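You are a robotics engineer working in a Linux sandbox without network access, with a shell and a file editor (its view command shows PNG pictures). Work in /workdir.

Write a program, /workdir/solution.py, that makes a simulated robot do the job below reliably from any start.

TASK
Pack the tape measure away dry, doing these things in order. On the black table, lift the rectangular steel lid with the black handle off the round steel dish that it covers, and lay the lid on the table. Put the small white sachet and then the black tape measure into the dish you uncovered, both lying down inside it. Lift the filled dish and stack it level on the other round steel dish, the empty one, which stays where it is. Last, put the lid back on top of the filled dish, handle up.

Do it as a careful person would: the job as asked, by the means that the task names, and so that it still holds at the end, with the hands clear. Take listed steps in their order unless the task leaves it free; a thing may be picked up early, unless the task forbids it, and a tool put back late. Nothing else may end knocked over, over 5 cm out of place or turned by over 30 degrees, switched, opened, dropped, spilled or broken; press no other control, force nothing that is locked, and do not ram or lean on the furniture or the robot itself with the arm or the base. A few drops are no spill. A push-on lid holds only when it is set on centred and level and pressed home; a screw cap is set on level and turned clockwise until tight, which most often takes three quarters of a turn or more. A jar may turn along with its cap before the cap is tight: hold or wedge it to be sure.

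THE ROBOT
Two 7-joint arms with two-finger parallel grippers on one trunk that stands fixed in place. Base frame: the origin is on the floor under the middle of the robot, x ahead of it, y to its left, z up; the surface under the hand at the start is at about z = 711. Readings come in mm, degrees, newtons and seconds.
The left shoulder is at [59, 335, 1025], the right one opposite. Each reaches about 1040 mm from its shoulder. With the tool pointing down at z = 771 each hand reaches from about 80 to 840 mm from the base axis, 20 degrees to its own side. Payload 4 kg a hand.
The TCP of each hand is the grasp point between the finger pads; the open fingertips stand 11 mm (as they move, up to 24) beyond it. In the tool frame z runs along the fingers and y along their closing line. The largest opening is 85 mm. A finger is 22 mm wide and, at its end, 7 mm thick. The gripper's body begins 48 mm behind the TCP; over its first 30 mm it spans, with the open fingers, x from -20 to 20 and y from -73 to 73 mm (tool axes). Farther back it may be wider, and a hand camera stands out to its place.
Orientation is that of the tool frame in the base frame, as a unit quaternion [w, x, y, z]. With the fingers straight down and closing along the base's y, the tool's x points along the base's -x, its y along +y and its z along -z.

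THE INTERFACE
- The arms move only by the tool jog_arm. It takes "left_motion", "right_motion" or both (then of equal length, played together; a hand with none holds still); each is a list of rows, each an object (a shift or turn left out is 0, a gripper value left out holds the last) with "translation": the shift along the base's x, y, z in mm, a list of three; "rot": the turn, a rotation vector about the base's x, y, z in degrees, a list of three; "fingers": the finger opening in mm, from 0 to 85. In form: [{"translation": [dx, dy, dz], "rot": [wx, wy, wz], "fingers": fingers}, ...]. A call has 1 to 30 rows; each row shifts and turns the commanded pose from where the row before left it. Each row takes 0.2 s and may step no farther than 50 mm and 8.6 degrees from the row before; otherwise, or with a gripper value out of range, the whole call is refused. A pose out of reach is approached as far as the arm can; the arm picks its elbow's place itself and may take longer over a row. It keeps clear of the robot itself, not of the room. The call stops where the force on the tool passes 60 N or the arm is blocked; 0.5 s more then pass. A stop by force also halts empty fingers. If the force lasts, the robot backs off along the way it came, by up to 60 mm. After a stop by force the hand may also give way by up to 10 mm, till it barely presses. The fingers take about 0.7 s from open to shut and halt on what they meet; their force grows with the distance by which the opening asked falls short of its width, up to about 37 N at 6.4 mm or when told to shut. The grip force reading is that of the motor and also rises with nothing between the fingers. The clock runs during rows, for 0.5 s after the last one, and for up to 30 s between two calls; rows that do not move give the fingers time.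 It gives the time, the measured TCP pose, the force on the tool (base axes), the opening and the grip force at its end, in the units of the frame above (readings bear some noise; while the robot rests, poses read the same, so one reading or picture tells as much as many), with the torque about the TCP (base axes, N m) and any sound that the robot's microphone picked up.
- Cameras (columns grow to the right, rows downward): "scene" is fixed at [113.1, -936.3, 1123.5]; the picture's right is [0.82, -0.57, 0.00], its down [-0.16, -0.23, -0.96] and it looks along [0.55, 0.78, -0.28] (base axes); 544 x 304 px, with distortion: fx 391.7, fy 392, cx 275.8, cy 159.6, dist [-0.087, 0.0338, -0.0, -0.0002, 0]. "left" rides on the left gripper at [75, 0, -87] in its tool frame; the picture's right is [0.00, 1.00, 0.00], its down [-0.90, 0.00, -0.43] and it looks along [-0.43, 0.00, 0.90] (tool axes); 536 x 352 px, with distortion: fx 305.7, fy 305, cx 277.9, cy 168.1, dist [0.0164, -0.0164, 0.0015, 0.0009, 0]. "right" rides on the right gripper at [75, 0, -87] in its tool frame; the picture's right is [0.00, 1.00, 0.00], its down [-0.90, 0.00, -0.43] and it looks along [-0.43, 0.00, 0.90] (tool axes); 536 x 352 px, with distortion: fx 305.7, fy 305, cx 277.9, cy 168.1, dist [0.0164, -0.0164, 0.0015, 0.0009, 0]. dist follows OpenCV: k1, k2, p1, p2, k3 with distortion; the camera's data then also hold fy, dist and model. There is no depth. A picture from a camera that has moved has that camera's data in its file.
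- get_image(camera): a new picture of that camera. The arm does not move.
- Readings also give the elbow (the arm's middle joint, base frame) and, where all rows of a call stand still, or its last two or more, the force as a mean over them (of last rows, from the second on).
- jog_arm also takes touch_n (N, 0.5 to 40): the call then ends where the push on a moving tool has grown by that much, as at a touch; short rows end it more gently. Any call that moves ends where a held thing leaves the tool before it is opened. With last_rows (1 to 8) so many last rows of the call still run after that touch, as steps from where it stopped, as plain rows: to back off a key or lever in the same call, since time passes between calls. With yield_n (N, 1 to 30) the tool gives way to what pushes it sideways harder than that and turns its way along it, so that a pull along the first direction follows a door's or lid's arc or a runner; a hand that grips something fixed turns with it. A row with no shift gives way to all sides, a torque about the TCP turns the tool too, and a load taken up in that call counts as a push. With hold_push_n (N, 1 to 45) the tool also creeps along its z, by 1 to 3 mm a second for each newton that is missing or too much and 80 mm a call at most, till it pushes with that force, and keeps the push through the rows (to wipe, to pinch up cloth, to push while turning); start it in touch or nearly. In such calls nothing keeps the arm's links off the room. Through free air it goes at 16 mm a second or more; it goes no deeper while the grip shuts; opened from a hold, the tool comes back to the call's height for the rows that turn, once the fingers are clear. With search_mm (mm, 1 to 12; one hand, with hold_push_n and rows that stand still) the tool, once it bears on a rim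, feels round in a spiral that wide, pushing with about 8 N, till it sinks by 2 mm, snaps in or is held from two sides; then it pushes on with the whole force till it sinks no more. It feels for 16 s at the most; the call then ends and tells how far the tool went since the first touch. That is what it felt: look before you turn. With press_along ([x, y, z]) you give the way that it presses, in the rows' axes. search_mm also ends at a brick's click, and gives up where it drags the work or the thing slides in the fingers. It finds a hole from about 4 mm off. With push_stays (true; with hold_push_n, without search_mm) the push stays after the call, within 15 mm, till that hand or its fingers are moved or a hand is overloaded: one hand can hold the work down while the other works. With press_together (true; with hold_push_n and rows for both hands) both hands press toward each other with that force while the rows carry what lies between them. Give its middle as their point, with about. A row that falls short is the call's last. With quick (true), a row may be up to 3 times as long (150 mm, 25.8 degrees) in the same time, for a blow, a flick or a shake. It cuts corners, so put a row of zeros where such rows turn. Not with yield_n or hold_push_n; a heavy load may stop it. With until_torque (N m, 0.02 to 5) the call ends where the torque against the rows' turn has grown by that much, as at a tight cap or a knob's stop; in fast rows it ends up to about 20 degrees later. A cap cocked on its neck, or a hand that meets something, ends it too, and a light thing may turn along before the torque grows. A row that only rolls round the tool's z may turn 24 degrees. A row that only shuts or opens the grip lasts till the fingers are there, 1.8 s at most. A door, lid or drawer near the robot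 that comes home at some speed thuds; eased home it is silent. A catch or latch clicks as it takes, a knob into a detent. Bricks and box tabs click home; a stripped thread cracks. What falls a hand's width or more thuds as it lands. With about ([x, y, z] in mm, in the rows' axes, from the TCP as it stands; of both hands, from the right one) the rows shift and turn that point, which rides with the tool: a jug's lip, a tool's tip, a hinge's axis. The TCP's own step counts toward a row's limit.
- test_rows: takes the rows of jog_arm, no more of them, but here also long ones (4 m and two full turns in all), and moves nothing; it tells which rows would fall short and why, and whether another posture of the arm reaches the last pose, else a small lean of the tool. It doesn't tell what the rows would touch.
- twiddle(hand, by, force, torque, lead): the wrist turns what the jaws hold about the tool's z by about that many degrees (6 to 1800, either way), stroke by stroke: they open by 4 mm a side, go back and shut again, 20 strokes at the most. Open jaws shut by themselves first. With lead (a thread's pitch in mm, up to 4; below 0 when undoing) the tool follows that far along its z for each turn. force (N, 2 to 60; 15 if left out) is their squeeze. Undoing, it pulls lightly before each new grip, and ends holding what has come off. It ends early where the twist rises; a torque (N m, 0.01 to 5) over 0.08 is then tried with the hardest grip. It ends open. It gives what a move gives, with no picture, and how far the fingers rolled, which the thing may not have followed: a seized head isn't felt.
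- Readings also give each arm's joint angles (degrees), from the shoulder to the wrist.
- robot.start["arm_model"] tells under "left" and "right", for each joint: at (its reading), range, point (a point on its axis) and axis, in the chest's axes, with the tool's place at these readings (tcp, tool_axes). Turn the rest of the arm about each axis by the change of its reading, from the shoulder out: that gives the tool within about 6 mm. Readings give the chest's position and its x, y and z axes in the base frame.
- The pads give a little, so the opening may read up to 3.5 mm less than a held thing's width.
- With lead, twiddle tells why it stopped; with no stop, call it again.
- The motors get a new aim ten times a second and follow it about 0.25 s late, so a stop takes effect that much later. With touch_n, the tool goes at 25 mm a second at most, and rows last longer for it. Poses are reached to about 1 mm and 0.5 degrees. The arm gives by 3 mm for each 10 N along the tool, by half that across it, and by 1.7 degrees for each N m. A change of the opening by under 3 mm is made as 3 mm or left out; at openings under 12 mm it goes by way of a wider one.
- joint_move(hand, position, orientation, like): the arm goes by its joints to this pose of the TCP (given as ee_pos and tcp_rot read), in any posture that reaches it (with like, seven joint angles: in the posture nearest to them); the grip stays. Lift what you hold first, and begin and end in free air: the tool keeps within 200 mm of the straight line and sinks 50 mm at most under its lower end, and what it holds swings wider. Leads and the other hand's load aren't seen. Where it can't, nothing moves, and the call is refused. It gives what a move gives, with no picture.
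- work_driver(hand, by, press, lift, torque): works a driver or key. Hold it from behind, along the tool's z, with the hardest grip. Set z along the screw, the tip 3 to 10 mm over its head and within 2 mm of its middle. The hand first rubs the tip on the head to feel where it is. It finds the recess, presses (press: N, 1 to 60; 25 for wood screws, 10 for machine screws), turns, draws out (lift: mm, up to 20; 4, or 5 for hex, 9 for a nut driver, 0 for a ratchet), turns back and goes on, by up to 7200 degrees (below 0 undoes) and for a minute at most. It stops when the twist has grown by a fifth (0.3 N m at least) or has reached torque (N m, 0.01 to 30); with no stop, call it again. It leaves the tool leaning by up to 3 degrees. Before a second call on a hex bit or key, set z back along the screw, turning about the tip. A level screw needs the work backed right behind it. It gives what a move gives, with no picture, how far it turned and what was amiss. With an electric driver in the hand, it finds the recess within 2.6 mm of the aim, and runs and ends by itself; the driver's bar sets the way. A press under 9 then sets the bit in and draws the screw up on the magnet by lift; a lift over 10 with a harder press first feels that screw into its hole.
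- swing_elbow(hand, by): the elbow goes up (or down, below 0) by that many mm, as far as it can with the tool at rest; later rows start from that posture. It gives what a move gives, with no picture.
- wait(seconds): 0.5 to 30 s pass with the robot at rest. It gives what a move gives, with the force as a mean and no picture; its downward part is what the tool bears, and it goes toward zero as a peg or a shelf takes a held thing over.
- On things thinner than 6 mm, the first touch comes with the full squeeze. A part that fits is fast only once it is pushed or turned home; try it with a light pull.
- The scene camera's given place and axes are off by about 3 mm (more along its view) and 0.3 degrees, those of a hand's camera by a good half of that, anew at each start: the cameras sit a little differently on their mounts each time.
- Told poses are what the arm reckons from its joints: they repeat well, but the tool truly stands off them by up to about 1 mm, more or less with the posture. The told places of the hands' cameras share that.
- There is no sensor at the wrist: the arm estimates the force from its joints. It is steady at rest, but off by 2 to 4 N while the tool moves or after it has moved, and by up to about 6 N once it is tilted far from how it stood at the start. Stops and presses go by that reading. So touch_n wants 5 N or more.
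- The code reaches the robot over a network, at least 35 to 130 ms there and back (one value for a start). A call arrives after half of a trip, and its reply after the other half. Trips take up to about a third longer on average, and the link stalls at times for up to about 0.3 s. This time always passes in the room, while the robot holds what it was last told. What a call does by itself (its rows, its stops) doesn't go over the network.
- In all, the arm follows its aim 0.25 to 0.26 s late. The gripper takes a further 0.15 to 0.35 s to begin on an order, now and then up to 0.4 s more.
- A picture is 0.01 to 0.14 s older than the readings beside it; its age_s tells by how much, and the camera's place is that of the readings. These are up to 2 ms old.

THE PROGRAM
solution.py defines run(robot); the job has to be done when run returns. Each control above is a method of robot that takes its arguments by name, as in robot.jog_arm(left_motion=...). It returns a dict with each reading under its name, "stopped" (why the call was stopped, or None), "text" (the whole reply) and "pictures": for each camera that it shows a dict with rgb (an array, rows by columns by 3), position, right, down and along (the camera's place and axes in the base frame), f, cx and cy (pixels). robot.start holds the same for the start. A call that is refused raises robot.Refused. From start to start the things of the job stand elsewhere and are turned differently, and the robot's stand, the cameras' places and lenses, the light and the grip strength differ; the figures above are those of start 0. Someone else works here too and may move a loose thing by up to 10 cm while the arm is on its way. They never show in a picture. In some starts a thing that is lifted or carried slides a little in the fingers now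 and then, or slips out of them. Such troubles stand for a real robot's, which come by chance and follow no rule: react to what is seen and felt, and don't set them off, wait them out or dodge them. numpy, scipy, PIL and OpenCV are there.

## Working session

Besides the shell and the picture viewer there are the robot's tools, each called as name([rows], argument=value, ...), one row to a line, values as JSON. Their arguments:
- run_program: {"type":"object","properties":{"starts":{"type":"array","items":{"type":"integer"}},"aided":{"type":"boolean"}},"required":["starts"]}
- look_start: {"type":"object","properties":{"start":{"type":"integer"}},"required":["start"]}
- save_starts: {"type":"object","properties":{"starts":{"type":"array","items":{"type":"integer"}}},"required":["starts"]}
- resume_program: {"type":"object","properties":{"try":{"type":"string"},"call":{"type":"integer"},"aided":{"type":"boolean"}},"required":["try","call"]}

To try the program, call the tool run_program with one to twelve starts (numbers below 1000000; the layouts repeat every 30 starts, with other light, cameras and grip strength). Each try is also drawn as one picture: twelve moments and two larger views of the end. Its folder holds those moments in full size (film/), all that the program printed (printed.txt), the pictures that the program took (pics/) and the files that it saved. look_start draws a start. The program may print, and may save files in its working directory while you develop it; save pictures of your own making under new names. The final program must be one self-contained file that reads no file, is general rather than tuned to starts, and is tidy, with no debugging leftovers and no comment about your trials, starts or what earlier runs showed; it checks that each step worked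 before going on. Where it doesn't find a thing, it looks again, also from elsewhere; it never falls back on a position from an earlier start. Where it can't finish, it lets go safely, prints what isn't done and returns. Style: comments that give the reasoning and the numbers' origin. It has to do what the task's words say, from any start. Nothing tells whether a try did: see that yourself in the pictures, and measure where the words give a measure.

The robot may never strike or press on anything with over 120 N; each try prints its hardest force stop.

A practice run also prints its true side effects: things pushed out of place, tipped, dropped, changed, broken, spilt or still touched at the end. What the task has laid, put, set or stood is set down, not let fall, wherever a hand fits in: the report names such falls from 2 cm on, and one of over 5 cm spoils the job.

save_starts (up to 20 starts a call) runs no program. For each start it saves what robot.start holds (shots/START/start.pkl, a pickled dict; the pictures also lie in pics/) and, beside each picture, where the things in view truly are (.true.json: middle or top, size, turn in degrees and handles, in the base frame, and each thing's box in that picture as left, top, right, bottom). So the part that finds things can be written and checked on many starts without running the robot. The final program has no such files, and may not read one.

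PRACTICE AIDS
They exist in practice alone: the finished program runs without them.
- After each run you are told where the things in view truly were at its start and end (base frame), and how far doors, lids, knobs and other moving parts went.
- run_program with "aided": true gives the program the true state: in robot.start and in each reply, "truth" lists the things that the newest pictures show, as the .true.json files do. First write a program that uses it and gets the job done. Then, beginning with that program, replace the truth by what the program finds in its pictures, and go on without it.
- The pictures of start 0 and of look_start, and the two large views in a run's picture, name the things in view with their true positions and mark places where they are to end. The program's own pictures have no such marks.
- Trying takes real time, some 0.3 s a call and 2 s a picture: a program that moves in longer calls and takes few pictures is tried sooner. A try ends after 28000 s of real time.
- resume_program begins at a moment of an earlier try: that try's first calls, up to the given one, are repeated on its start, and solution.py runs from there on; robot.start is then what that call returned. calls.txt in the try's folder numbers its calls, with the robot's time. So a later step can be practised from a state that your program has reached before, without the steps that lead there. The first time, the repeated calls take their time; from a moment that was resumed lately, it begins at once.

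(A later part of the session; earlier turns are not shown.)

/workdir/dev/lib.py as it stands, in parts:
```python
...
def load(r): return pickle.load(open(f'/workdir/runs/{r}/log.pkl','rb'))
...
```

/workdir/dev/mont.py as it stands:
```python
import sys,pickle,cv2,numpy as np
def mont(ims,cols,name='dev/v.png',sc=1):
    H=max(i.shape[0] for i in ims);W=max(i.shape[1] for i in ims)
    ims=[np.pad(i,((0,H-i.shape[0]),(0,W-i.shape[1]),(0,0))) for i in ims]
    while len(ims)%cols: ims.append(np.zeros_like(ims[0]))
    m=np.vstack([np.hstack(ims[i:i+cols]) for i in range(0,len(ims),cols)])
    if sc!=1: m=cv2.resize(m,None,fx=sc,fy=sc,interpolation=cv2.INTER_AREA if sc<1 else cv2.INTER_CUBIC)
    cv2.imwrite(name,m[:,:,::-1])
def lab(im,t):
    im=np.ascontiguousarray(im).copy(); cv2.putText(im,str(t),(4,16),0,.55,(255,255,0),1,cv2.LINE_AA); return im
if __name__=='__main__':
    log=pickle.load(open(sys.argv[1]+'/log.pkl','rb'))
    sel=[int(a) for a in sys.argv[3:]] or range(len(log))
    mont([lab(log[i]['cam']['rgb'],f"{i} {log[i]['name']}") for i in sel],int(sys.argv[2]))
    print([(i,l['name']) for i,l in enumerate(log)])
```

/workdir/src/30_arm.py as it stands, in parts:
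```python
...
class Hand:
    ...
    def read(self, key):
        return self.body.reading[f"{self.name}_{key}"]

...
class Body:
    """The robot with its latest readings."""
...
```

run_program(starts=[37,30,42,51], aided=true)

```text
start 37: the program ran to its end; ended at 258 s after 160 calls; force stops 0; side effects: none; picture: runs/010_start37/film.png
truly, at the start (base frame, mm): parts bath lid middle [814.0, 36.0, 772.0], turned -90.0 degrees; black card table top [734.0, 166.0, 711.0], turned -90.0 degrees; desiccant sachet middle [380.0, 142.0, 713.0], turned -15.0 degrees; steel parts dish middle [814.0, 36.0, 732.0], turned -90.0 degrees; tape measure middle [876.0, 175.0, 728.0], turned 22.0 degrees; steel parts dish middle [472.0, -103.0, 732.0], turned -61.0 degrees; loom connector middle [522.0, 420.0, 802.0], turned to -1.1 degrees (shut -15.0, open 60.0); loom tail middle [477.0, 473.0, 800.0], turned to 0.0 degrees (shut -50.0, open 50.0); caliper slider middle [447.0, 247.0, 719.0], slid to 55.0 (shut 0.0, open 150.0); long bush bracket middle [368.0, 415.0, 768.0], turned to -0.0 degrees (shut 0.0, open 60.0); dial caliper middle [429.0, 255.0, 714.0], turned -170.0 degrees; caliper lock screw middle [437.0, 225.0, 716.0], turned to 0.0 degrees (shut 0.0, open 120.0); caliper thumb wheel middle [417.0, 255.0, 715.0], turned to 573.0 degrees (shut -20.0, open 1600.0); sway bar middle [582.0, 590.0, 757.0], turned -81.0 degrees; phone power key middle [674.0, 224.0, 717.0], slid to -0.0 (shut 0.0, open 1.0); phone volume key middle [701.0, 266.0, 717.0], slid to -0.0 (shut 0.0, open 1.0)
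truly, at the end (base frame, mm): parts bath lid middle [466.0, -103.0, 793.0], turned -30.0 degrees; black card table top [734.0, 166.0, 711.0], turned -90.0 degrees; desiccant sachet middle [445.0, -121.0, 746.0], turned 32.0 degrees; steel parts dish middle [471.0, -105.0, 749.0], turned -57.0 degrees; tape measure middle [488.0, -101.0, 757.0], turned 123.0 degrees; steel parts dish middle [472.0, -103.0, 732.0], turned -61.0 degrees; loom tail middle [477.0, 473.0, 800.0], turned to 0.0 degrees (shut -50.0, open 50.0); loom connector middle [522.0, 420.0, 802.0], turned to -1.1 degrees (shut -15.0, open 60.0); long bush bracket middle [368.0, 415.0, 768.0], turned to -0.0 degrees (shut 0.0, open 60.0); caliper slider middle [447.0, 247.0, 719.0], slid to 55.0 (shut 0.0, open 150.0); dial caliper middle [429.0, 255.0, 714.0], turned -170.0 degrees; sway bar middle [582.0, 590.0, 757.0], turned -81.0 degrees; red test probe middle [600.0, -397.0, 722.0], turned 90.0 degrees; tape lock slide middle [514.0, -89.0, 753.0], slid to 0.0 (shut 0.0, open 6.0); two-core probe lead middle [668.0, -558.0, 714.0]; tape hook middle [501.0, -76.0, 753.0], slid to -0.0 (shut 0.0, open 210.0)
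truly, parts that move: loom connector turns from -15 (shut) to 60 (open) degrees: -1.1 at the start, -1.1 to -1.1 on the way, -1.1 at the end; loom tail turns from -50 (shut) to 50 (open) degrees: 0 at the start, 0 to 0 on the way, 0 at the end; caliper slider slides from 0 (shut) to 150 (open) mm: 55 at the start, 55 to 55 on the way, 55 at the end; long bush bracket turns from 0 (shut) to 60 (open) degrees: -0 at the start, -0 to -0 on the way, -0 at the end; caliper lock screw turns from 0 (shut) to 120 (open) degrees: 0 at the start, 0 to 0 on the way, 0 at the end; caliper thumb wheel turns from -20 (shut) to 1600 (open) degrees: 573 at the start, 573 to 573 on the way, 573 at the end; phone power key slides from 0 (shut) to 1 (open) mm: -0 at the start, -0 to -0 on the way, -0 at the end; phone volume key slides from 0 (shut) to 1 (open) mm: -0 at the start, -0 to -0 on the way, -0 at the end
subst 2 troubles 0 pics 35

start 30: the program ran to its end; ended at 244 s after 175 calls; force stops 0; side effects: none; picture: runs/010_start30/film.png
truly, at the start (base frame, mm): parts bath lid middle [586.0, 63.0, 772.0], turned 90.0 degrees; black card table top [666.0, -66.0, 711.0], turned 90.0 degrees; desiccant sachet middle [849.0, -44.0, 713.0], turned 109.0 degrees; steel parts dish middle [586.0, 63.0, 732.0], turned 90.0 degrees; tape measure middle [498.0, -165.0, 728.0], turned -138.0 degrees; steel parts dish middle [876.0, 216.0, 732.0], turned -48.0 degrees; tape hook middle [471.0, -157.0, 725.0], slid to -0.0 (shut 0.0, open 210.0); tape lock slide middle [482.0, -142.0, 725.0], slid to 0.0 (shut 0.0, open 6.0); yellow square head middle [388.0, -190.0, 721.0], slid to 0.0 (shut -20.0, open 301.0); short bush bracket middle [377.0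, -419.0, 780.0], turned to 0.0 degrees (shut 0.0, open 45.0); mobile phone middle [681.0, -121.0, 716.0], turned 57.0 degrees; test supply middle [563.0, 540.0, 763.0], turned 90.0 degrees; sway bar middle [818.0, -490.0, 757.0], turned 99.0 degrees; combination square middle [381.0, -40.0, 717.0], turned 76.0 degrees; loom connector middle [878.0, -320.0, 802.0], turned to -1.1 degrees (shut -15.0, open 60.0); red test probe middle [800.0, 497.0, 722.0], turned -90.0 degrees
truly, at the end (base frame, mm): parts bath lid middle [873.0, 214.0, 790.0], turned 165.0 degrees; black card table top [666.0, -66.0, 711.0], turned 90.0 degrees; desiccant sachet middle [866.0, 182.0, 741.0], turned 165.0 degrees; steel parts dish middle [875.0, 216.0, 746.0], turned 163.0 degrees; steel parts dish middle [876.0, 216.0, 732.0], turned -48.0 degrees; short bush bracket middle [377.0, -419.0, 780.0], turned to 0.0 degrees (shut 0.0, open 45.0); blue bleed nipple cap middle [627.0, -470.0, 788.0], turned 99.0 degrees; test supply middle [563.0, 540.0, 763.0], turned 90.0 degrees; far sway bar arm middle [284.0, -544.0, 753.0], turned to -0.0 degrees (shut 0.0, open 25.0); yellow square head middle [388.0, -190.0, 721.0], slid to -0.0 (shut -20.0, open 301.0); test supply power key middle [645.0, 576.0, 738.0], slid to -0.0 (shut 0.0, open 2.0); sway bar middle [818.0, -490.0, 757.0], turned 99.0 degrees
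truly, parts that move: tape hook slides from 0 (shut) to 210 (open) mm: -0 at the start, -0 to -0 on the way, -0 at the end; tape lock slide slides from 0 (shut) to 6 (open) mm: 0 at the start, 0 to 0 on the way, 0 at the end; yellow square head slides from -20 (shut) to 301 (open) mm: 0 at the start, 0 to 0 on the way, -0 at the end; short bush bracket turns from 0 (shut) to 45 (open) degrees: 0 at the start, 0 to 0 on the way, 0 at the end; loom connector turns from -15 (shut) to 60 (open) degrees: -1.1 at the start, -1.1 to -1.1 on the way, -1.1 at the end; far sway bar arm turns from 0 (shut) to 25 (open) degrees: -0 at the start, -0 to -0 on the way, -0 at the end; square lock nut turns from 0 (shut) to 180 (open) degrees: 180 at the start, 180 to 180 on the way, 180 at the end; caliper slider slides from 0 (shut) to 150 (open) mm: 55 at the start, 55 to 55 on the way, 55 at the end
the lid is not between the fingers
subst 2 troubles 1 pics 38

start 42: the program ran to its end; ended at 145 s after 99 calls; force stops 0; side effects: none; picture: runs/010_start42/film.png
truly, at the start (base frame, mm): parts bath lid middle [636.0, 64.0, 772.0], turned 90.0 degrees; black card table top [716.0, -66.0, 711.0], turned 90.0 degrees; desiccant sachet middle [968.0, -29.0, 713.0], turned -160.0 degrees; steel parts dish middle [636.0, 64.0, 732.0], turned 90.0 degrees; tape measure middle [564.0, -102.0, 728.0], turned 25.0 degrees; steel parts dish middle [853.0, 269.0, 732.0], turned -19.0 degrees; tape lock slide middle [572.0, -129.0, 725.0], slid to 0.0 (shut 0.0, open 6.0); tape hook middle [587.0, -118.0, 725.0], slid to -0.0 (shut 0.0, open 210.0); square lock nut middle [429.0, -178.0, 724.0], turned to 180.0 degrees (shut 0.0, open 180.0); yellow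 square head middle [438.0, -190.0, 721.0], slid to -0.0 (shut -20.0, open 301.0); combination square middle [431.0, -40.0, 717.0], turned 76.0 degrees; mobile phone middle [732.0, -121.0, 716.0], turned 57.0 degrees; short bush bracket middle [427.0, -419.0, 780.0], turned to 0.0 degrees (shut 0.0, open 45.0); blue bleed nipple cap middle [677.0, -470.0, 788.0], turned 99.0 degrees
truly, at the end (base frame, mm): parts bath lid middle [502.0, 256.0, 730.0], turned -180.0 degrees; black card table top [716.0, -66.0, 711.0], turned 90.0 degrees; desiccant sachet middle [1049.0, -74.0, 713.0], turned -164.0 degrees; steel parts dish middle [636.0, 64.0, 732.0], turned 90.0 degrees; tape measure middle [564.0, -102.0, 728.0], turned 25.0 degrees; steel parts dish middle [853.0, 269.0, 732.0], turned -19.0 degrees; short bush bracket middle [427.0, -419.0, 780.0], turned to 0.0 degrees (shut 0.0, open 45.0); far sway bar arm middle [334.0, -543.0, 753.0], turned to -0.0 degrees (shut 0.0, open 25.0); test supply plug middle [467.0, 670.0, 811.0], turned 90.0 degrees; test supply middle [613.0, 540.0, 763.0], turned 90.0 degrees; blue bleed nipple cap middle [677.0, -470.0, 788.0], turned 99.0 degrees; yellow square head middle [438.0, -190.0, 721.0], slid to -0.0 (shut -20.0, open 301.0); tape hook middle [587.0, -118.0, 725.0], slid to -0.0 (shut 0.0, open 210.0)
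truly, parts that move: tape lock slide slides from 0 (shut) to 6 (open) mm: 0 at the start, 0 to 0 on the way, 0 at the end; tape hook slides from 0 (shut) to 210 (open) mm: -0 at the start, -0 to -0 on the way, -0 at the end; square lock nut turns from 0 (shut) to 180 (open) degrees: 180 at the start, 180 to 180 on the way, 180 at the end; yellow square head slides from -20 (shut) to 301 (open) mm: -0 at the start, -0 to -0 on the way, -0 at the end; short bush bracket turns from 0 (shut) to 45 (open) degrees: 0 at the start, 0 to 0 on the way, 0 at the end; far sway bar arm turns from 0 (shut) to 25 (open) degrees: -0 at the start, -0 to -0 on the way, -0 at the end; loom connector turns from -15 (shut) to 60 (open) degrees: -1.1 at the start, -1.1 to -1.1 on the way, -1.1 at the end; phone volume key slides from 0 (shut) to 1 (open) mm: -0 at the start, -0 to -0 on the way, -0 at the end
the sachet is not between the fingers
no hand can take the sachet from where it is to where it belongs
no hand can take the sachet from where it is to where it belongs
no hand can take the sachet from where it is to where it belongs
subst 0 troubles 4 pics 20

start 51: the program ran to its end; ended at 312 s after 216 calls; force stops 0; side effects: parts dish was pushed out of place; picture: runs/010_start51/film.png
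truly, at the start (base frame, mm): parts bath lid middle [586.0, 63.0, 772.0], turned 90.0 degrees; black card table top [666.0, -66.0, 711.0], turned 90.0 degrees; desiccant sachet middle [850.0, -41.0, 713.0], turned 19.0 degrees; steel parts dish middle [586.0, 63.0, 732.0], turned 90.0 degrees; tape measure middle [530.0, -154.0, 728.0], turned 139.0 degrees; steel parts dish middle [953.0, 228.0, 732.0], turned 123.0 degrees; test supply middle [563.0, 540.0, 763.0], turned 90.0 degrees; square lock nut middle [379.0, -179.0, 724.0], turned to 180.0 degrees (shut 0.0, open 180.0); yellow square head middle [388.0, -190.0, 721.0], slid to -0.0 (shut -20.0, open 301.0); tape hook middle [535.0, -126.0, 725.0], slid to -0.0 (shut 0.0, open 210.0); combination square middle [381.0, -40.0, 717.0], turned 76.0 degrees; short bush bracket middle [377.0, -419.0, 780.0], turned to 0.0 degrees (shut 0.0, open 45.0); red test probe middle [800.0, 497.0, 722.0], turned -90.0 degrees; mobile phone middle [681.0, -121.0, 716.0], turned 57.0 degrees; test supply cord middle [447.0, 643.0, 731.0]
truly, at the end (base frame, mm): parts bath lid middle [953.0, 241.0, 764.0], turned 174.0 degrees; black card table top [666.0, -66.0, 711.0], turned 90.0 degrees; desiccant sachet middle [1041.0, 132.0, 732.0], turned -140.0 degrees; steel parts dish middle [1007.0, 128.0, 737.0], turned 31.0 degrees; tape measure middle [1015.0, 95.0, 742.0], turned 130.0 degrees; steel parts dish middle [1083.0, 289.0, 732.0], turned 116.0 degrees; short bush bracket middle [377.0, -419.0, 780.0], turned to 0.0 degrees (shut 0.0, open 45.0); blue bleed nipple cap middle [627.0, -470.0, 788.0], turned 99.0 degrees; test supply middle [563.0, 540.0, 763.0], turned 90.0 degrees; far sway bar arm middle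 [284.0, -544.0, 753.0], turned to -0.0 degrees (shut 0.0, open 25.0); yellow square head middle [388.0, -190.0, 721.0], slid to -0.0 (shut -20.0, open 301.0); square lock nut middle [379.0, -179.0, 724.0], turned to 180.0 degrees (shut 0.0, open 180.0); test supply cord middle [447.0, 643.0, 731.0]; sway bar middle [818.0, -490.0, 757.0], turned 99.0 degrees
truly, parts that move: square lock nut turns from 0 (shut) to 180 (open) degrees: 180 at the start, 180 to 180 on the way, 180 at the end; yellow square head slides from -20 (shut) to 301 (open) mm: -0 at the start, -0 to -0 on the way, -0 at the end; tape hook slides from 0 (shut) to 210 (open) mm: -0 at the start, -0 to -0 on the way, -0 at the end; short bush bracket turns from 0 (shut) to 45 (open) degrees: 0 at the start, 0 to 0 on the way, 0 at the end; far sway bar arm turns from 0 (shut) to 25 (open) degrees: -0 at the start, -0 to -0 on the way, -0 at the end; tape lock slide slides from 0 (shut) to 6 (open) mm: 0 at the start, 0 to 0 on the way, -0 at the end; loom connector turns from -15 (shut) to 60 (open) degrees: -1.1 at the start, -1.1 to -1.1 on the way, -1.1 at the end; phone volume key slides from 0 (shut) to 1 (open) mm: -0 at the start, -0 to -0 on the way, -0 at the end
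the sachet slipped out of the fingers
the sachet is not between the fingers
subst 5 troubles 3 pics 46
```

```bash
cd /workdir && cat > dev/lg.sh <<'E'
#!/bin/bash
# lg.sh run from_pic to_pic
awk -v a="$2" -v b="${3:-999}" '/^#/{n=substr($1,2)+0} n>=a && n<=b' /workdir/runs/$1/log.txt | sed -E 's/\[ +/[/g; s/ +/ /g; s/ \]/]/g; s/\. / /g; s/\.\]/]/g; s/lean\[-?0 -?0\] //; s/_in_hand\///; s/transfer://; s/ [0-9.]+s$//' | cut -c1-210
E
chmod +x dev/lg.sh; dev/lg.sh 010_start51 11; dev/lg.sh 010_start37 18
```

```text
#11 t89 uncover/seek:dish/look_at l [568.2 129.5 917.7 -74.8 24.9 -0] w84.8
 loc dish [11] ok [583.7 62.5 711] y0 s0.85 err[-2.3 -0.5 0] dyaw0 ttilt0 moved3
 plan sachet r c2.7 pick[848.2 -40.5 736.7 17.3 27 0] place[550.2 81.8 750.7 -30 27 0] goal[553.4 80 725 330 0]
#12 t98 pack:sachet/sachet/reach_for r [815.6 -50.4 803.6 17.2 27 0] w60.4
 loc sachet [12] ok [851.2 -39.4 711] y21 s0.66 err[1.2 1.6 0] dyaw2 ttilt0 moved1
 feel -> None at [846.8 -40.8 736.2 21.1 27 -0.1] F[1.4 -0.1 1.2] w60.4
 feel -> 12.1 at [847.1 -41.4 732.7 21 27 -0.1] F[1.3 -1.3 2.7] w60.4
#13 t105 pack:sachet/sachet/pick r [847.2 -41.2 736.6 21 27 -0.2] w60.4
#14 t108 pack:sachet/sachet/deliver/carry/in_hand r [847.1 -41.5 793 21.1 27 -0.1] w40.0
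 held sachet [851 -39.5 766.7] y21 lean[-0 0.1] s0.66 err[1 0.5 -1.3] dyaw2 ttilt0 F[0.4 -0.4 2.6] g43.6
 STOP jog_arm stopped in row 5 (right hand): the held thing left the tool; the commanded pose is now the measured one
 TROUBLE the right hand did not arrive: stopped in row 5 (right hand): the held thing left the tool; the commanded pose is now the measured one
 TROUBLE the sachet slipped out of the fingers
#15 t116 seek:sachet/look_at r [704.3 -7.7 919.6 -0.1 25.2 0.2] w85.2
 loc sachet [15] ok [807.5 -9 711] y-48 s0.91 err[2.5 -0 0] dyaw-1 ttilt0 moved36
#16 t120 seek:dish/look_at r [516.4 62.7 918.7 -0.2 25 0.1] w85.2
 loc dish [16] ok [588.1 62.8 711] y0 s0.73 err[2.1 -0.2 0] dyaw0 ttilt0 moved4
 plan sachet r c1.2 pick[806.1 -10.3 736.6 42.2 21 0] place[588.1 25.9 750.6 90 21 0] goal[588.1 27.8 725 0 0.1]
#17 t127 pack:sachet/sachet/reach_for r [785.9 -28.2 806.5 42.2 21 0] w60.4
 loc sachet [17] ok [805.8 -7.9 711] y-45 s0.72 err[0.8 1.1 0] dyaw2 ttilt0 moved2
 feel -> 7.8 at [801.6 -11 743.7 45.1 21.2 0] F[-0.1 -1.5 1.4] w60.4
#18 t133 pack:sachet/sachet/pick r [802.5 -10.1 749.5 45.1 21.3 0] w60.4
 TROUBLE the sachet is not between the fingers
#19 t142 seek:sachet/look_at r [757.8 -54.4 917.5 45.2 24.9 -0.1] w85.2
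 loc sachet [19] ok [805.8 -6.8 711] y-48 s0.90 err[0.8 2.2 0] dyaw-1 ttilt0 moved1
#20 t145 seek:dish/look_at r [555.3 5 919.8 59.9 25.1 -0.1] w85.2
 loc dish [20] ok [585.5 64.7 711] y0 s0.72 err[-0.5 1.7 0] dyaw0 ttilt0 moved3
 plan sachet l c1.4 pick[804 -4.8 736.7 -47.8 24 0] place[585.5 102.5 750.7 -90 24 0] goal[585.5 99.7 725 270 0]
#21 t155 pack:sachet/sachet/reach_for l [782.9 17.9 805 -47.9 24 0.2] w60.0
 loc sachet [21] ok [803.5 -11.2 711] y-47 s0.86 err[-1.5 -2.2 0] dyaw0 ttilt0 moved5
 feel -> None at [800.4 -10.5 736.5 -46.8 23.8 -0] F[-0.7 -0.3 0.6] w60.0
 feel -> 12.3 at [802.4 -9.4 732.9 -46.9 23.9 0] F[-0.3 -1.5 -0.2] w60.0
#22 t162 pack:sachet/sachet/pick l [801.7 -9.4 737.5 -46.9 23.9 0] w60.0
#23 t164 pack:sachet/sachet/deliver/carry/in_hand l [800.6 -9.2 791.9 -46.8 23.8 -0.1] w40.0
 held sachet [802.2 -10.9 765.5] y-47 lean[0.1 0.2] s0.86 err[-0.8 -0.9 -0.5] dyaw0 ttilt0 F[0.6 -1.4 -1.1] g43.2
#24 t168 pack:sachet/sachet/deliver/carry/in_hand l [585.6 101.5 794.7 -89.8 24.3 0.1] w40.0
 held sachet [585.7 99 768.3] y-90 lean[-0.3 -0.2] s0.86 err[-0.3 -1 0.3] dyaw0 ttilt0 F[0.2 0.4 0.3] g42.1
 loc dish [24] ok [583.6 62.9 711] y0 s0.72 err[-2.4 -0.1 0] dyaw0 ttilt0 moved3
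 feel -> 10.1 at [586.7 102.2 751.4 -89.8 24.1 0] F[0.6 -1.7 1.1] w40.0
#25 t181 pack:sachet/look_at l [583.4 122.3 848.9 -89.7 25.2 -0.1] w85.2
 loc dish [25] ok [583.5 62.8 711] y0 s0.86 err[-2.5 -0.2 0] dyaw0 ttilt0 moved0
 loc sachet [25] ok [584.6 98.8 725] y-90 s0.81 err[-2.4 -2.2 0] dyaw0 ttilt0 moved2
 plan tape r c3.2 pick[528.2 -157.3 741.9 48.8 15 7] place[584.5 41.6 755.9 90 15 7] goal[583.5 43.8 725 180 0]
#26 t190 pack:tape/tape/reach_for r [522.3 -176.7 813.5 48.7 14.9 7.1] w78.5
 loc tape [26] ok [528.3 -153.6 711] y139 s0.85 err[-1.7 0.4 -0.5] dyaw-0 ttilt0 moved1
 feel -> None at [527.5 -156.1 742.1 49.3 15.4 7] F[1.4 -1 4.1] w78.5
#27 t194 pack:tape/tape/pick r [527.5 -156.1 742.1 49.3 15.4 7] w78.5
#28 t198 pack:tape/tape/deliver/carry/in_hand r [527.8 -156.1 798.3 49.3 15.4 6.8] w57.6
 held tape [528.3 -153.4 766.9] y139 s0.85 err[-0.7 -1.4 -0.6] dyaw-0 ttilt0 F[-0.3 -1.5 -0.6] g42.2
#29 t201 pack:tape/tape/deliver/carry/in_hand r [584 42 798 90.1 15.1 6.8] w57.6
 held tape [582.6 44.2 766.6] y180 lean[-0.3 -0] s0.85 err[0.6 -0.8 0.1] dyaw1 ttilt0 F[1.6 -2.3 0.1] g42.2
 loc dish [29] ok [584.9 67.6 711] y0 s0.56 err[-1.1 4.6 0] dyaw0 ttilt0 moved5
#30 t202 pack:tape/tape/deliver/carry/in_hand r [587.3 45.7 798.1 90.4 15.6 7.1] w57.1
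 held tape [585.7 48.2 766.7] y-180 lean[0.2 0.3] s0.85 err[0.7 -1.8 0.2] dyaw0 ttilt0 F[1.1 -2.3 -0.9] g42.7
 loc dish [30] ok [584.5 67.9 711] y0 s0.52 err[-1.5 4.9 0] dyaw0 ttilt0 moved0
 feel -> 10.1 at [586.1 45.8 756.5 90.1 15.5 6.5] F[0.6 -1.4 3.6] w57.1
#31 t213 pack:tape/look_at r [583.7 9.1 848.9 90.3 25.3 0.1] w85.2
 loc dish [31] ok [584.3 67.8 711] y0 s0.68 err[-1.7 3.8 0] dyaw0 ttilt0 moved0
 loc tape [31] ok [583.1 49.4 725] y179 lean[0.1 -0.2] s0.90 err[-0.9 0.4 -0.5] dyaw0 ttilt0 moved2
#32 t223 stack/seek:spare/look_at l [873.2 253.6 911.6 -60 25.1 15.2] w85.2
 loc spare [32] ok [951.2 226.3 711] y0 s0.80 err[-1.8 -1.7 0] dyaw0 ttilt0 moved2
 plan dish l c4.7 pick[521.7 31.6 751.3 -60 0 22] place[878.9 226.3 765.3 -90 0 22] goal[951.2 226.3 725 330 0]
#33 t228 stack/dish/reach_for l [497.5 17.6 819.8 -59.8 -0.1 21.9] w20.4
 loc dish [33] ok [582.5 61.7 711] y0 s0.77 err[-3.5 -2.3 0] dyaw0 ttilt0 moved6
 feel -> None at [519.3 25.9 750.4 -60 0.3 22.4] F[0.1 0.6 -0.7] w20.4
#34 t233 stack/dish/pick l [519.3 25.9 750.4 -60 0.3 22.4] w20.4
#35 t238 stack/dish/deliver/carry/in_hand l [522.4 27 806.4 -60 0.1 22] w4.3
 held dish [591.5 56.1 765.6] y0 lean[3.8 -1.2] s0.32 err[9.5 -4.9 41.6] dyaw0 ttilt21 F[-1.6 0.4 0.5] g40.1
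#36 t242 stack/dish/deliver/carry/in_hand l [877.7 238.2 811.8 -90.2 3 19] w4.0
 held dish [948.4 226.1 769.3] y-30 lean[2.3 1.4] s0.33 err[5.4 -8.9 43.3] dyaw0 ttilt24 F[-5.5 -0.5 -0.9] g39.8
 feel -> 20.0 at [880.2 238 779 -90 2.1 19.5] F[0.9 0 0] w2.9
#37 t254 stack/look_at l [894.6 256.6 855 -59.9 25 14.7] w85.2
#38 t258 stack/look_at l [861.7 181.9 850.1 -59.8 5.4 45.4] w85.2
 loc dish [37, 38] NOTFOUND [951.2 226.8 725] y-30 lean[3.2 1] s0.33 err[-7.8 -9.2 10] dyaw0 ttilt6 SUBST! moved0
 loc tape [37, 38] ok [982.9 213 729] y157 s0.75 err[-4.1 -5 2.5] dyaw-2 ttilt6 moved40
 loc sachet [37, 38] NOTFOUND [970.9 268.2 747.4] y-120 lean[-1.7 2.8] s0.81 err[-10.1 -1.8 16.4] dyaw-2 ttilt6 SUBST! moved0
 plan lid l c1.7 pick[754.2 201.3 750.6 -75 40 0] place[954.7 237.6 799.6 -20 40 0] goal[959 236 760 160 0]
#39 t267 cover/lid/reach_for l [740.7 247.9 806.7 -74.7 40.6 0.1] w31.6
 loc lid [39] NOTFOUND [755.4 196.9 711] y105 s0.88 err[-98.6 -121.1 0] dyaw-86 ttilt0 SUBST! moved0
 plan lid l c2.4 pick[849.9 315.4 753.8 11 40 14] place[954.3 235.1 802.8 -10 40 14] goal[959 236 760 170 0]
#40 t280 cover/lid/reach_for l [807.3 288.1 809.6 11.2 39.9 13.7] w31.6
 loc lid [40] NOTFOUND [854 318 711] y191 s1.00 err[0 0 0] dyaw0 ttilt0 SUBST! moved0
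 feel -> None at [850.5 314.5 753.8 10.8 39.9 13.9] F[-0.8 1.8 -1.6] w31.6
#41 t284 cover/lid/pick l [850.5 314.5 753.8 10.8 39.9 13.9] w31.6
#42 t288 cover/lid/deliver/carry/in_hand l [850.8 314.2 819.2 11.2 39.7 13.6] w8.8
 held lid [854.1 319 776.3] y-168 lean[-0.1 0] s1.00 err[2.1 -2 0.3] dyaw-9 ttilt12 F[0.9 3.3 -4.5] g43.5
#43 t291 cover/lid/deliver/carry/in_hand l [953.6 233 817.8 -10.8 40.1 14.2] w8.8
 held lid [958.8 236.4 775] y170 lean[0.2 -0.4] s1.00 err[1.8 -2.6 -1] dyaw-9 ttilt14 F[-1.3 2.4 -6.1] g43.2
 feel -> 6.2 at [954.2 233.1 799.1 -10.3 40.4 13.4] F[-0.1 1.6 -3.3] w8.8
#44 t301 cover/look_at l [884 225.6 918.5 -29.8 24.9 14.7] w85.2
#45 t306 cover/look_at l [855 139.3 853.5 -75.2 -25.1 44.9] w85.2
 loc lid [44, 45] NOTFOUND [959.5 236.1 756.2] y170 lean[-0.4 -0.5] s1.00 err[6.5 -4.9 11.2] dyaw-4 ttilt28 SUBST! moved0
#18 t149 pack:tape/tape/pick l [873.7 179.3 740.6 -67.7 34.8 6.9] w78.0
#19 t152 pack:tape/tape/deliver/carry/in_hand l [873.7 180.1 797 -67.7 34.8 6.9] w57.0
 held tape [876.4 175.8 766.6] y22 lean[0.1 -0] s0.83 err[-1.6 0.8 0.1] dyaw0 ttilt0 F[-1.4 2 -1.1] g25.7
#20 t155 pack:tape/tape/deliver/carry/in_hand l [825.1 27.6 797.2 0 35.1 7.2] w57.0
 held tape [830.2 28.6 766.8] y90 lean[0.3 -0.2] s0.83 err[-0.8 -0.4 0.3] dyaw0 ttilt0 F[0.4 3.7 -0.7] g25.3
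 loc dish [20] ok [815.5 35.9 711] y0 s0.68 err[1.5 -0.1 0] dyaw0 ttilt0 moved3
 feel -> 10.2 at [824 26.9 755.6 0.1 34.7 6.6] F[-0.1 2.6 0.4] w57.0
#21 t168 pack:tape/look_at l [756.6 35.9 848.8 0.1 24.8 -0.2] w85.0
 loc dish [21] ok [815.3 36.1 711] y0 s0.77 err[1.3 0.1 0] dyaw0 ttilt0 moved0
 loc tape [21] ok [828.9 29.3 725] y90 s0.92 err[-1.1 0.3 -0.5] dyaw-0 ttilt0 moved2
#22 t182 stack/seek:spare/look_at r [455.8 -166.7 918.8 74.9 24.6 -0.1] w85.0
 loc spare [22] ok [468.7 -103.4 711] y0 s0.90 err[-3.3 -0.4 0] dyaw0 ttilt0 moved5
 plan dish r c5.2 pick[779.1 -26.5 751.3 -30 0 22] place[468.7 -175.7 765.3 -0 0 22] goal[468.7 -103.4 725 30 0]
#23 t192 stack/dish/reach_for r [764.9 -51.2 821 -30.4 -0.2 22.1] w19.6
 loc dish [23] ok [813.2 36.5 711] y0 s0.77 err[-0.8 0.5 0] dyaw0 ttilt0 moved2
 feel -> None at [776.9 -25.5 751.7 -29.9 0.3 22] F[0.3 -0.5 1.8] w19.6
#24 t197 stack/dish/pick r [776.9 -25.5 751.7 -29.9 0.3 22] w19.6
#25 t200 stack/dish/deliver/carry/in_hand r [776.9 -25.1 808.5 -29.9 0.2 21.9] w4.9
 held dish [811 41 766.7] y0 lean[1.3 -0.9] s0.67 err[-0 2 -2.3] dyaw0 ttilt1 F[1.5 -0.3 -3.9] g23.7
#26 t204 stack/dish/deliver/carry/in_hand r [474 -176.7 810.6 -0 0.2 20.4] w4.9
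 held dish [470 -104.8 766.5] y30 lean[-0.1 -1.1] s0.52 err[-1 0.2 -2.5] dyaw0 ttilt1 F[0.2 -0.2 -4.4] g23.3
 feel -> 19.4 at [471.9 -176.9 778.3 0 -0.2 20.2] F[0.6 0.6 -2.4] w4.9
#27 t215 stack/look_at r [456.1 -103 871.6 0.1 5.3 -0.1] w85.0
#28 t218 stack/look_at r [461.7 -202.3 849.8 0.2 4.9 45.1] w85.0
 loc dish [27, 28] ok [468.8 -104.8 725] y0 s0.60 err[-2.2 1.2 -3] dyaw0 ttilt5 moved1
 loc tape [27, 28] ok [485.6 -99.7 739] y121 s0.61 err[-2.4 2.3 -2.5] dyaw-2 ttilt5 moved5
 loc sachet [27, 28] NOTFOUND [445.4 -121 750.8] y-150 lean[-1.4 0.5] s1.00 err[0.4 1 5.8] dyaw-3 ttilt5 SUBST! moved0
 plan lid r c0.0 pick[579 68 752.1 -29.4 0 0] place[468.8 -104.8 811.2 -30 0 0] goal[468.8 -104.8 770 150 0]
#29 t228 cover/lid/reach_for r [579.2 67.6 826.8 -29 0.1 -0.1] w31.5
 loc lid [29] ok [581.1 68.5 710.9] y153 lean[0.1 -0.1] s0.50 err[3.1 -0.5 -0.1] dyaw3 ttilt0 moved2
 feel -> None at [581.2 69.1 753.2 -26.9 -0.3 0.2] F[0.5 0.5 2.1] w31.5
#30 t233 cover/lid/pick r [581.2 69.1 753.2 -26.9 -0.3 0.2] w31.5
#31 t236 cover/lid/deliver/carry/in_hand r [580.4 68.6 828.1 -26.9 -0.2 0.1] w8.8
 held lid [580.4 68.3 786.1] y153 lean[0.1 -0.1] s0.50 err[2.4 -1.7 0.1] dyaw0 ttilt0 F[0.7 -0.9 -3.2] g25.9
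#32 t239 cover/lid/deliver/carry/in_hand r [468.6 -104.1 828.4 -30 -0.1 0.1] w8.8
 held lid [468.7 -104.4 786.4] y150 lean[0 -0.2] s0.50 err[2.7 -2.4 0.4] dyaw0 ttilt0 F[1.3 0.3 -0.7] g25.6
 feel -> 14.7 at [469.2 -104.1 816.7 -30 -0.2 -0.1] F[1.5 -0.2 -0.2] w8.8
#33 t247 cover/look_at r [468.1 -103.7 953.9 -30 4.8 0.3] w85.0
#34 t250 cover/look_at r [463.3 -246.5 862.9 -30.2 -24.8 44.7] w85.0
 loc lid [33, 34] ok [464.3 -105.4 774.7] y150 lean[-0 -0.1] s0.50 err[-1.7 -2.4 0.7] dyaw-0 ttilt1 moved5
```

```bash
cd /workdir && cat > dev/sh.py <<'E'
# sh.py cols run:idx,idx ... [known] : pictures with the logged 'known' things (green) and truth (red)
exec(open('/workdir/dev/lib.py').read())
ims=[]
for a in sys.argv[2:]:
    r,idx=a.split(':'); log=load(r)
    for i in idx.split(','):
        l=log[int(i)]; ims.append(lab(l['cam']['rgb'],f"{r[4:]} #{i} {l['name'][-28:]}"))
mont(ims,int(sys.argv[1]),sc=float(os.environ.get('SC',1)))
E
python3 dev/sh.py 3 010_start51:35,36,18 010_start37:25,29,34 ; dev/lg.sh 010_start42 10 14; dev/lg.sh 010_start37 11 13;  dev/lg.sh 010_start30 23
python3 - <<'E'
exec(open('/workdir/dev/lib.py').read())
class Rb: start=pickle.load(open('/workdir/shots/12/start.pkl','rb'))
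B=Body(Rb); h=B.hands[1]; print(h.shoulder,h.upper,h.fore,h.length)
for pitch in (45,50,55,60,65,70):
    p=np.radians(pitch); L=h.length+23; zw=711+11*np.sin(p)+L*np.cos(p)-h.shoulder[2]
    print(pitch, np.sqrt((h.upper+h.fore-4)**2-zw**2)+L*np.sin(p), np.hypot(1049-h.shoulder[0],-74-h.shoulder[1]))
E
```

```text
#10 t82 uncover/look_at l [505.2 255.8 909.1 0.3 4.8 -0.1] w85.3
 loc lid [10] ok [502.8 257.2 711] y-180 s1.00 err[0.8 1.2 0] dyaw0 ttilt0 moved2
#11 t86 uncover/seek:dish/look_at l [570.6 66 918.3 -0.2 25.1 0.4] w85.3
 loc dish [11] ok [636.8 63.9 711] y0 s0.70 err[0.8 -0.1 0] dyaw0 ttilt0 moved1
 plan sachet r c5.8 pick[960.1 -33.6 734.7 27.4 48 0] place[638.3 87.7 748.7 97.5 48 0] goal[636.8 98.9 725 90 0]
#12 t100 pack:sachet/sachet/reach_for r [910.1 -59.1 785.6 27.1 48.1 -0.1] w60.3
 loc sachet [12] ok [967.9 -27.4 711] y24 s0.63 err[-0.1 1.6 0] dyaw4 ttilt0 moved2
 feel -> None at [956.9 -32.3 735.5 30.9 48 0.5] F[0.4 -2.4 0] w60.3
 feel -> 12.8 at [959.3 -32.8 731.4 31.1 48.6 -0] F[0.5 -0.2 1.8] w60.3
#13 t107 pack:sachet/sachet/pick r [957.3 -33 734.4 31.1 48 -0] w60.3
 TROUBLE the sachet is not between the fingers
#14 t115 seek:sachet/look_at r [880.1 -78.7 904.4 30 35.1 -0.3] w85.3
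 loc sachet [14] ok [1051.5 -72.3 711] y15 s0.87 err[2.5 1.7 0] dyaw-1 ttilt0 moved95
#11 t87 uncover/seek:dish/look_at l [756.3 70 918.7 -29.9 25.3 -0.3] w85.0
 loc dish [11] ok [815.5 35.7 711] y0 s0.77 err[1.5 -0.3 0] dyaw0 ttilt0 moved1
 plan sachet r c2.3 pick[379.7 142.6 736.6 -13 21 0] place[778.5 35.7 750.6 0 21 0] goal[780.5 35.7 725 180 0]
#12 t103 pack:sachet/sachet/reach_for r [354 148.8 806.8 -13.1 21 -0] w60.5
 loc sachet [12] ok [379.8 143.2 711] y164 s0.84 err[-0.2 1.2 0] dyaw-1 ttilt0 moved2
 feel -> None at [377 143.8 735.6 -15.9 20.9 -0.2] F[0.2 -1.2 3] w60.5
 feel -> 12.1 at [377 145.1 732.6 -15.8 21 0.1] F[0.3 -1 3] w60.5
#13 t110 pack:sachet/sachet/pick r [377.6 144.7 737.2 -15.8 21.1 0.3] w60.5
#23 t168 stack/dish/reach_for l [636.6 148.4 821.3 -29.9 0 -22] w20.5
 loc dish [23] ok [586.4 63.8 711] y0 s0.70 err[0.4 0.8 0] dyaw0 ttilt0 moved1
 feel -> None at [623.3 126.9 751 -29.9 0 -22] F[-0.8 0.3 1.8] w20.5
#24 t174 stack/dish/pick l [623.3 126.9 751 -29.9 0 -22] w20.5
#25 t176 stack/dish/deliver/carry/in_hand l [623.5 127.3 807.3 -29.9 -0.1 -21.5] w4.9
 held dish [588.1 63.3 767.6] y0 lean[-1.1 1.3] s0.58 err[-0.9 -0.7 -0.4] dyaw0 ttilt1 F[-0.5 -1 -3.7] g36.5
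#26 t180 stack/dish/deliver/carry/in_hand l [829.2 268.9 808.8 39.9 0.5 -20.3] w4.9
 held dish [874.1 217 770.3] y70 lean[0.9 -0.6] s0.66 err[-2.9 2 2.3] dyaw0 ttilt0 F[-0.9 0.8 -3.1] g36.3
 feel -> 21.6 at [828.6 268.8 778.3 39.9 0.5 -20.4] F[1.3 0.2 -0.9] w4.9
#27 t190 stack/look_at l [827.8 215.6 863.1 45.2 15.2 -15] w85.1
#28 t193 stack/look_at l [812.2 292.8 850.1 44.6 -4.8 -45] w85.1
 loc dish [27, 28] ok [872.1 213 725] y0 s0.63 err[-1.9 -3 -2] dyaw0 ttilt3 moved4
 loc tape [27, 28] ok [885.8 230.7 739] y-15 s0.62 err[2.8 -1.3 -1.5] dyaw1 ttilt3 moved2
 loc sachet [27, 28] ok [863.8 173.8 739] y166 lean[1.4 0.7] s0.60 err[0.8 -8.2 -3] dyaw1 ttilt3 SUBST! moved5
 plan lid l c1.8 pick[660.5 255.7 753.5 0.2 20 7] place[869.6 213.1 812.7 -20 20 7] goal[872.1 213 770 160 0]
#29 t199 cover/lid/reach_for l [634.6 245.8 823.7 0.2 20 6.7] w31.5
 loc lid [29] ok [660.4 255.6 710.8] y-180 lean[-0.2 -0] s0.96 err[1.4 -0.4 -0.2] dyaw-1 ttilt0 moved3
 feel -> None at [658.3 255.3 752.4 0.6 20 7] F[0.6 0.1 2.2] w31.5
#30 t204 cover/lid/pick l [658.3 255.3 752.4 0.6 20 7] w31.5
 TROUBLE the lid is not between the fingers
#31 t212 seek:lid/look_at l [631.7 255.5 926.6 0.1 15.1 -0.1] w85.1
 loc lid [31] ok [565.6 251.6 711] y-180 s0.99 err[1.6 1.6 0] dyaw-0 ttilt0 moved95
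 plan lid l c2.1 pick[563.3 249.8 755.4 -0.1 20 14] place[869.3 212.2 814.4 -20 20 14] goal[872.1 213 770 160 0]
#32 t214 cover/lid/reach_for l [538.2 232.1 824.2 -0.5 19.7 14.1] w31.5
 loc lid [32] ok [563.5 249.6 711] y-180 s0.96 err[-0.5 -0.4 0] dyaw0 ttilt0 moved3
 feel -> None at [561 248.7 754.8 0.1 20.2 14] F[-0.4 0.7 0.7] w31.5
#33 t219 cover/lid/pick l [561 248.7 754.8 0.1 20.2 14] w31.5
#34 t222 cover/lid/deliver/carry/in_hand l [561.4 248.7 830.8 -0.3 20.2 13.9] w8.7
 held lid [564 249.3 787.2] y-180 lean[-0 0.1] s0.96 err[0 -2.7 0.2] dyaw-5 ttilt0 F[-0.7 0.6 -1.8] g38.8
#35 t226 cover/lid/deliver/carry/in_hand l [869.6 212.3 829.2 -20.4 20.2 13.8] w8.7
 held lid [872.3 211.9 785.6] y160 lean[-0.1 0.1] s0.96 err[-0.7 -2.1 0.6] dyaw-4 ttilt0 F[-1.9 1.3 -0.6] g39.1
 feel -> 12.5 at [870.2 213 816.1 -20.5 20.3 14.2] F[1.1 -0.2 1.7] w8.7
#36 t234 cover/look_at l [813.1 228.3 940.6 -15.3 25 -0] w85.1
#37 t240 cover/look_at l [766.8 116.7 862.4 -75 -25 45.1] w85.1
 loc lid [36, 37] NOTFOUND [873.1 212.9 772.5] y160 lean[0.2 -0.2] s0.96 err[0.1 -1.1 1.5] dyaw-5 ttilt4 SUBST! moved0
[  60.  -330.1 1024.8] 420.86411108575174 314.432997632246 309.5013731795063
45 962.9652916400594 1021.6203844873104
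50 980.2427155607605 1021.6203844873104
55 994.7143174584431 1021.6203844873104
60 1006.1085911276714 1021.6203844873104
65 1014.1777924622286 1021.6203844873104
70 1018.7023933061807 1021.6203844873104
```

View /workdir/dev/v.png

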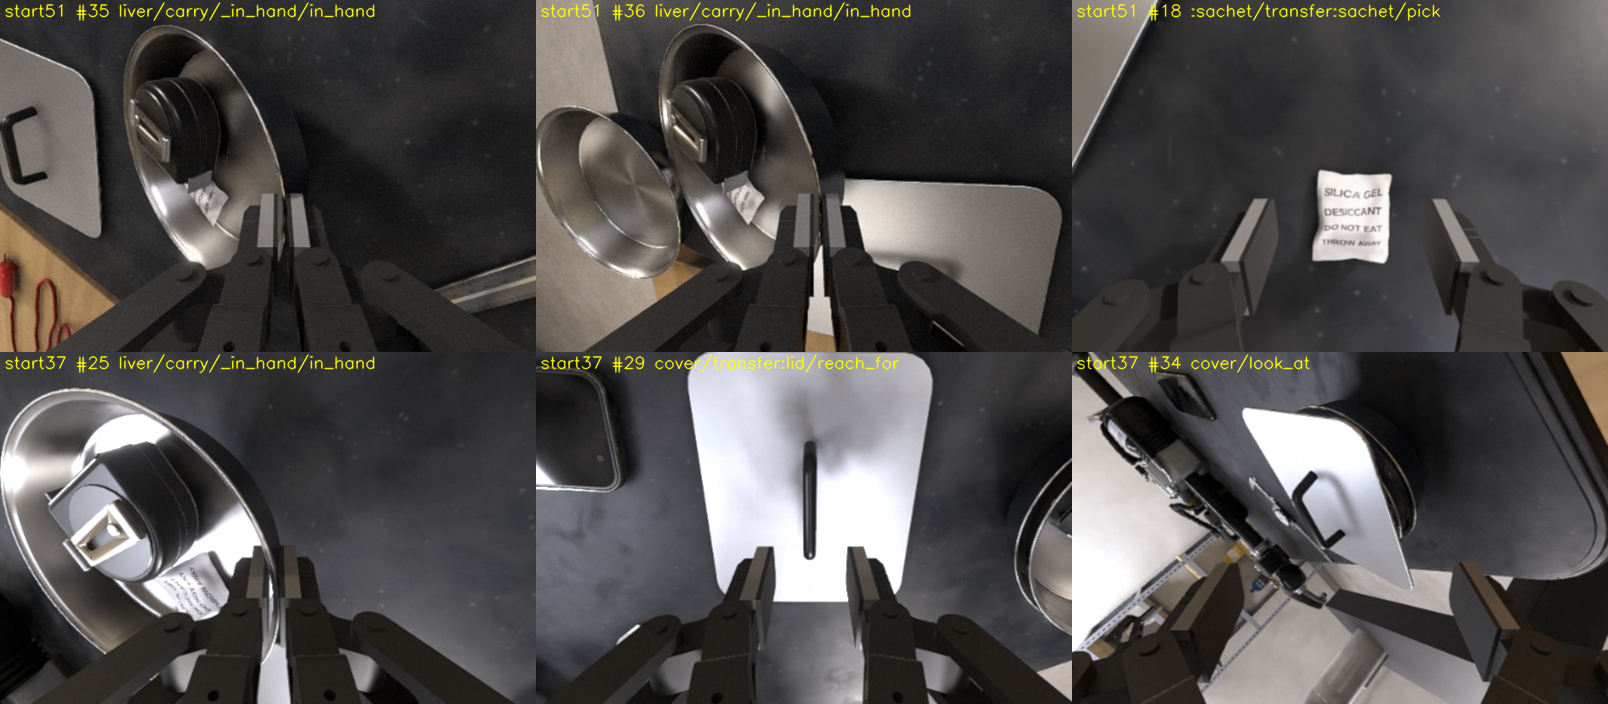

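```bash
cd /workdir && python3 dev/sh.py 3 010_start37:27,28,17 010_start30:27,28,17 010_start51:25,31,29; grep -h "^#17" runs/010_start3[07]/log.txt
```

```text
#17 t139 pack:tape/transfer:tape/reach_for l [ 500.8 -170.5  810.6  -47.8    0.    -0.1] w78.3
#17 t143 pack:tape/transfer:tape/reach_for l [849.2 218.  803.2 -68.4  35.3   6.8] w78.0
```

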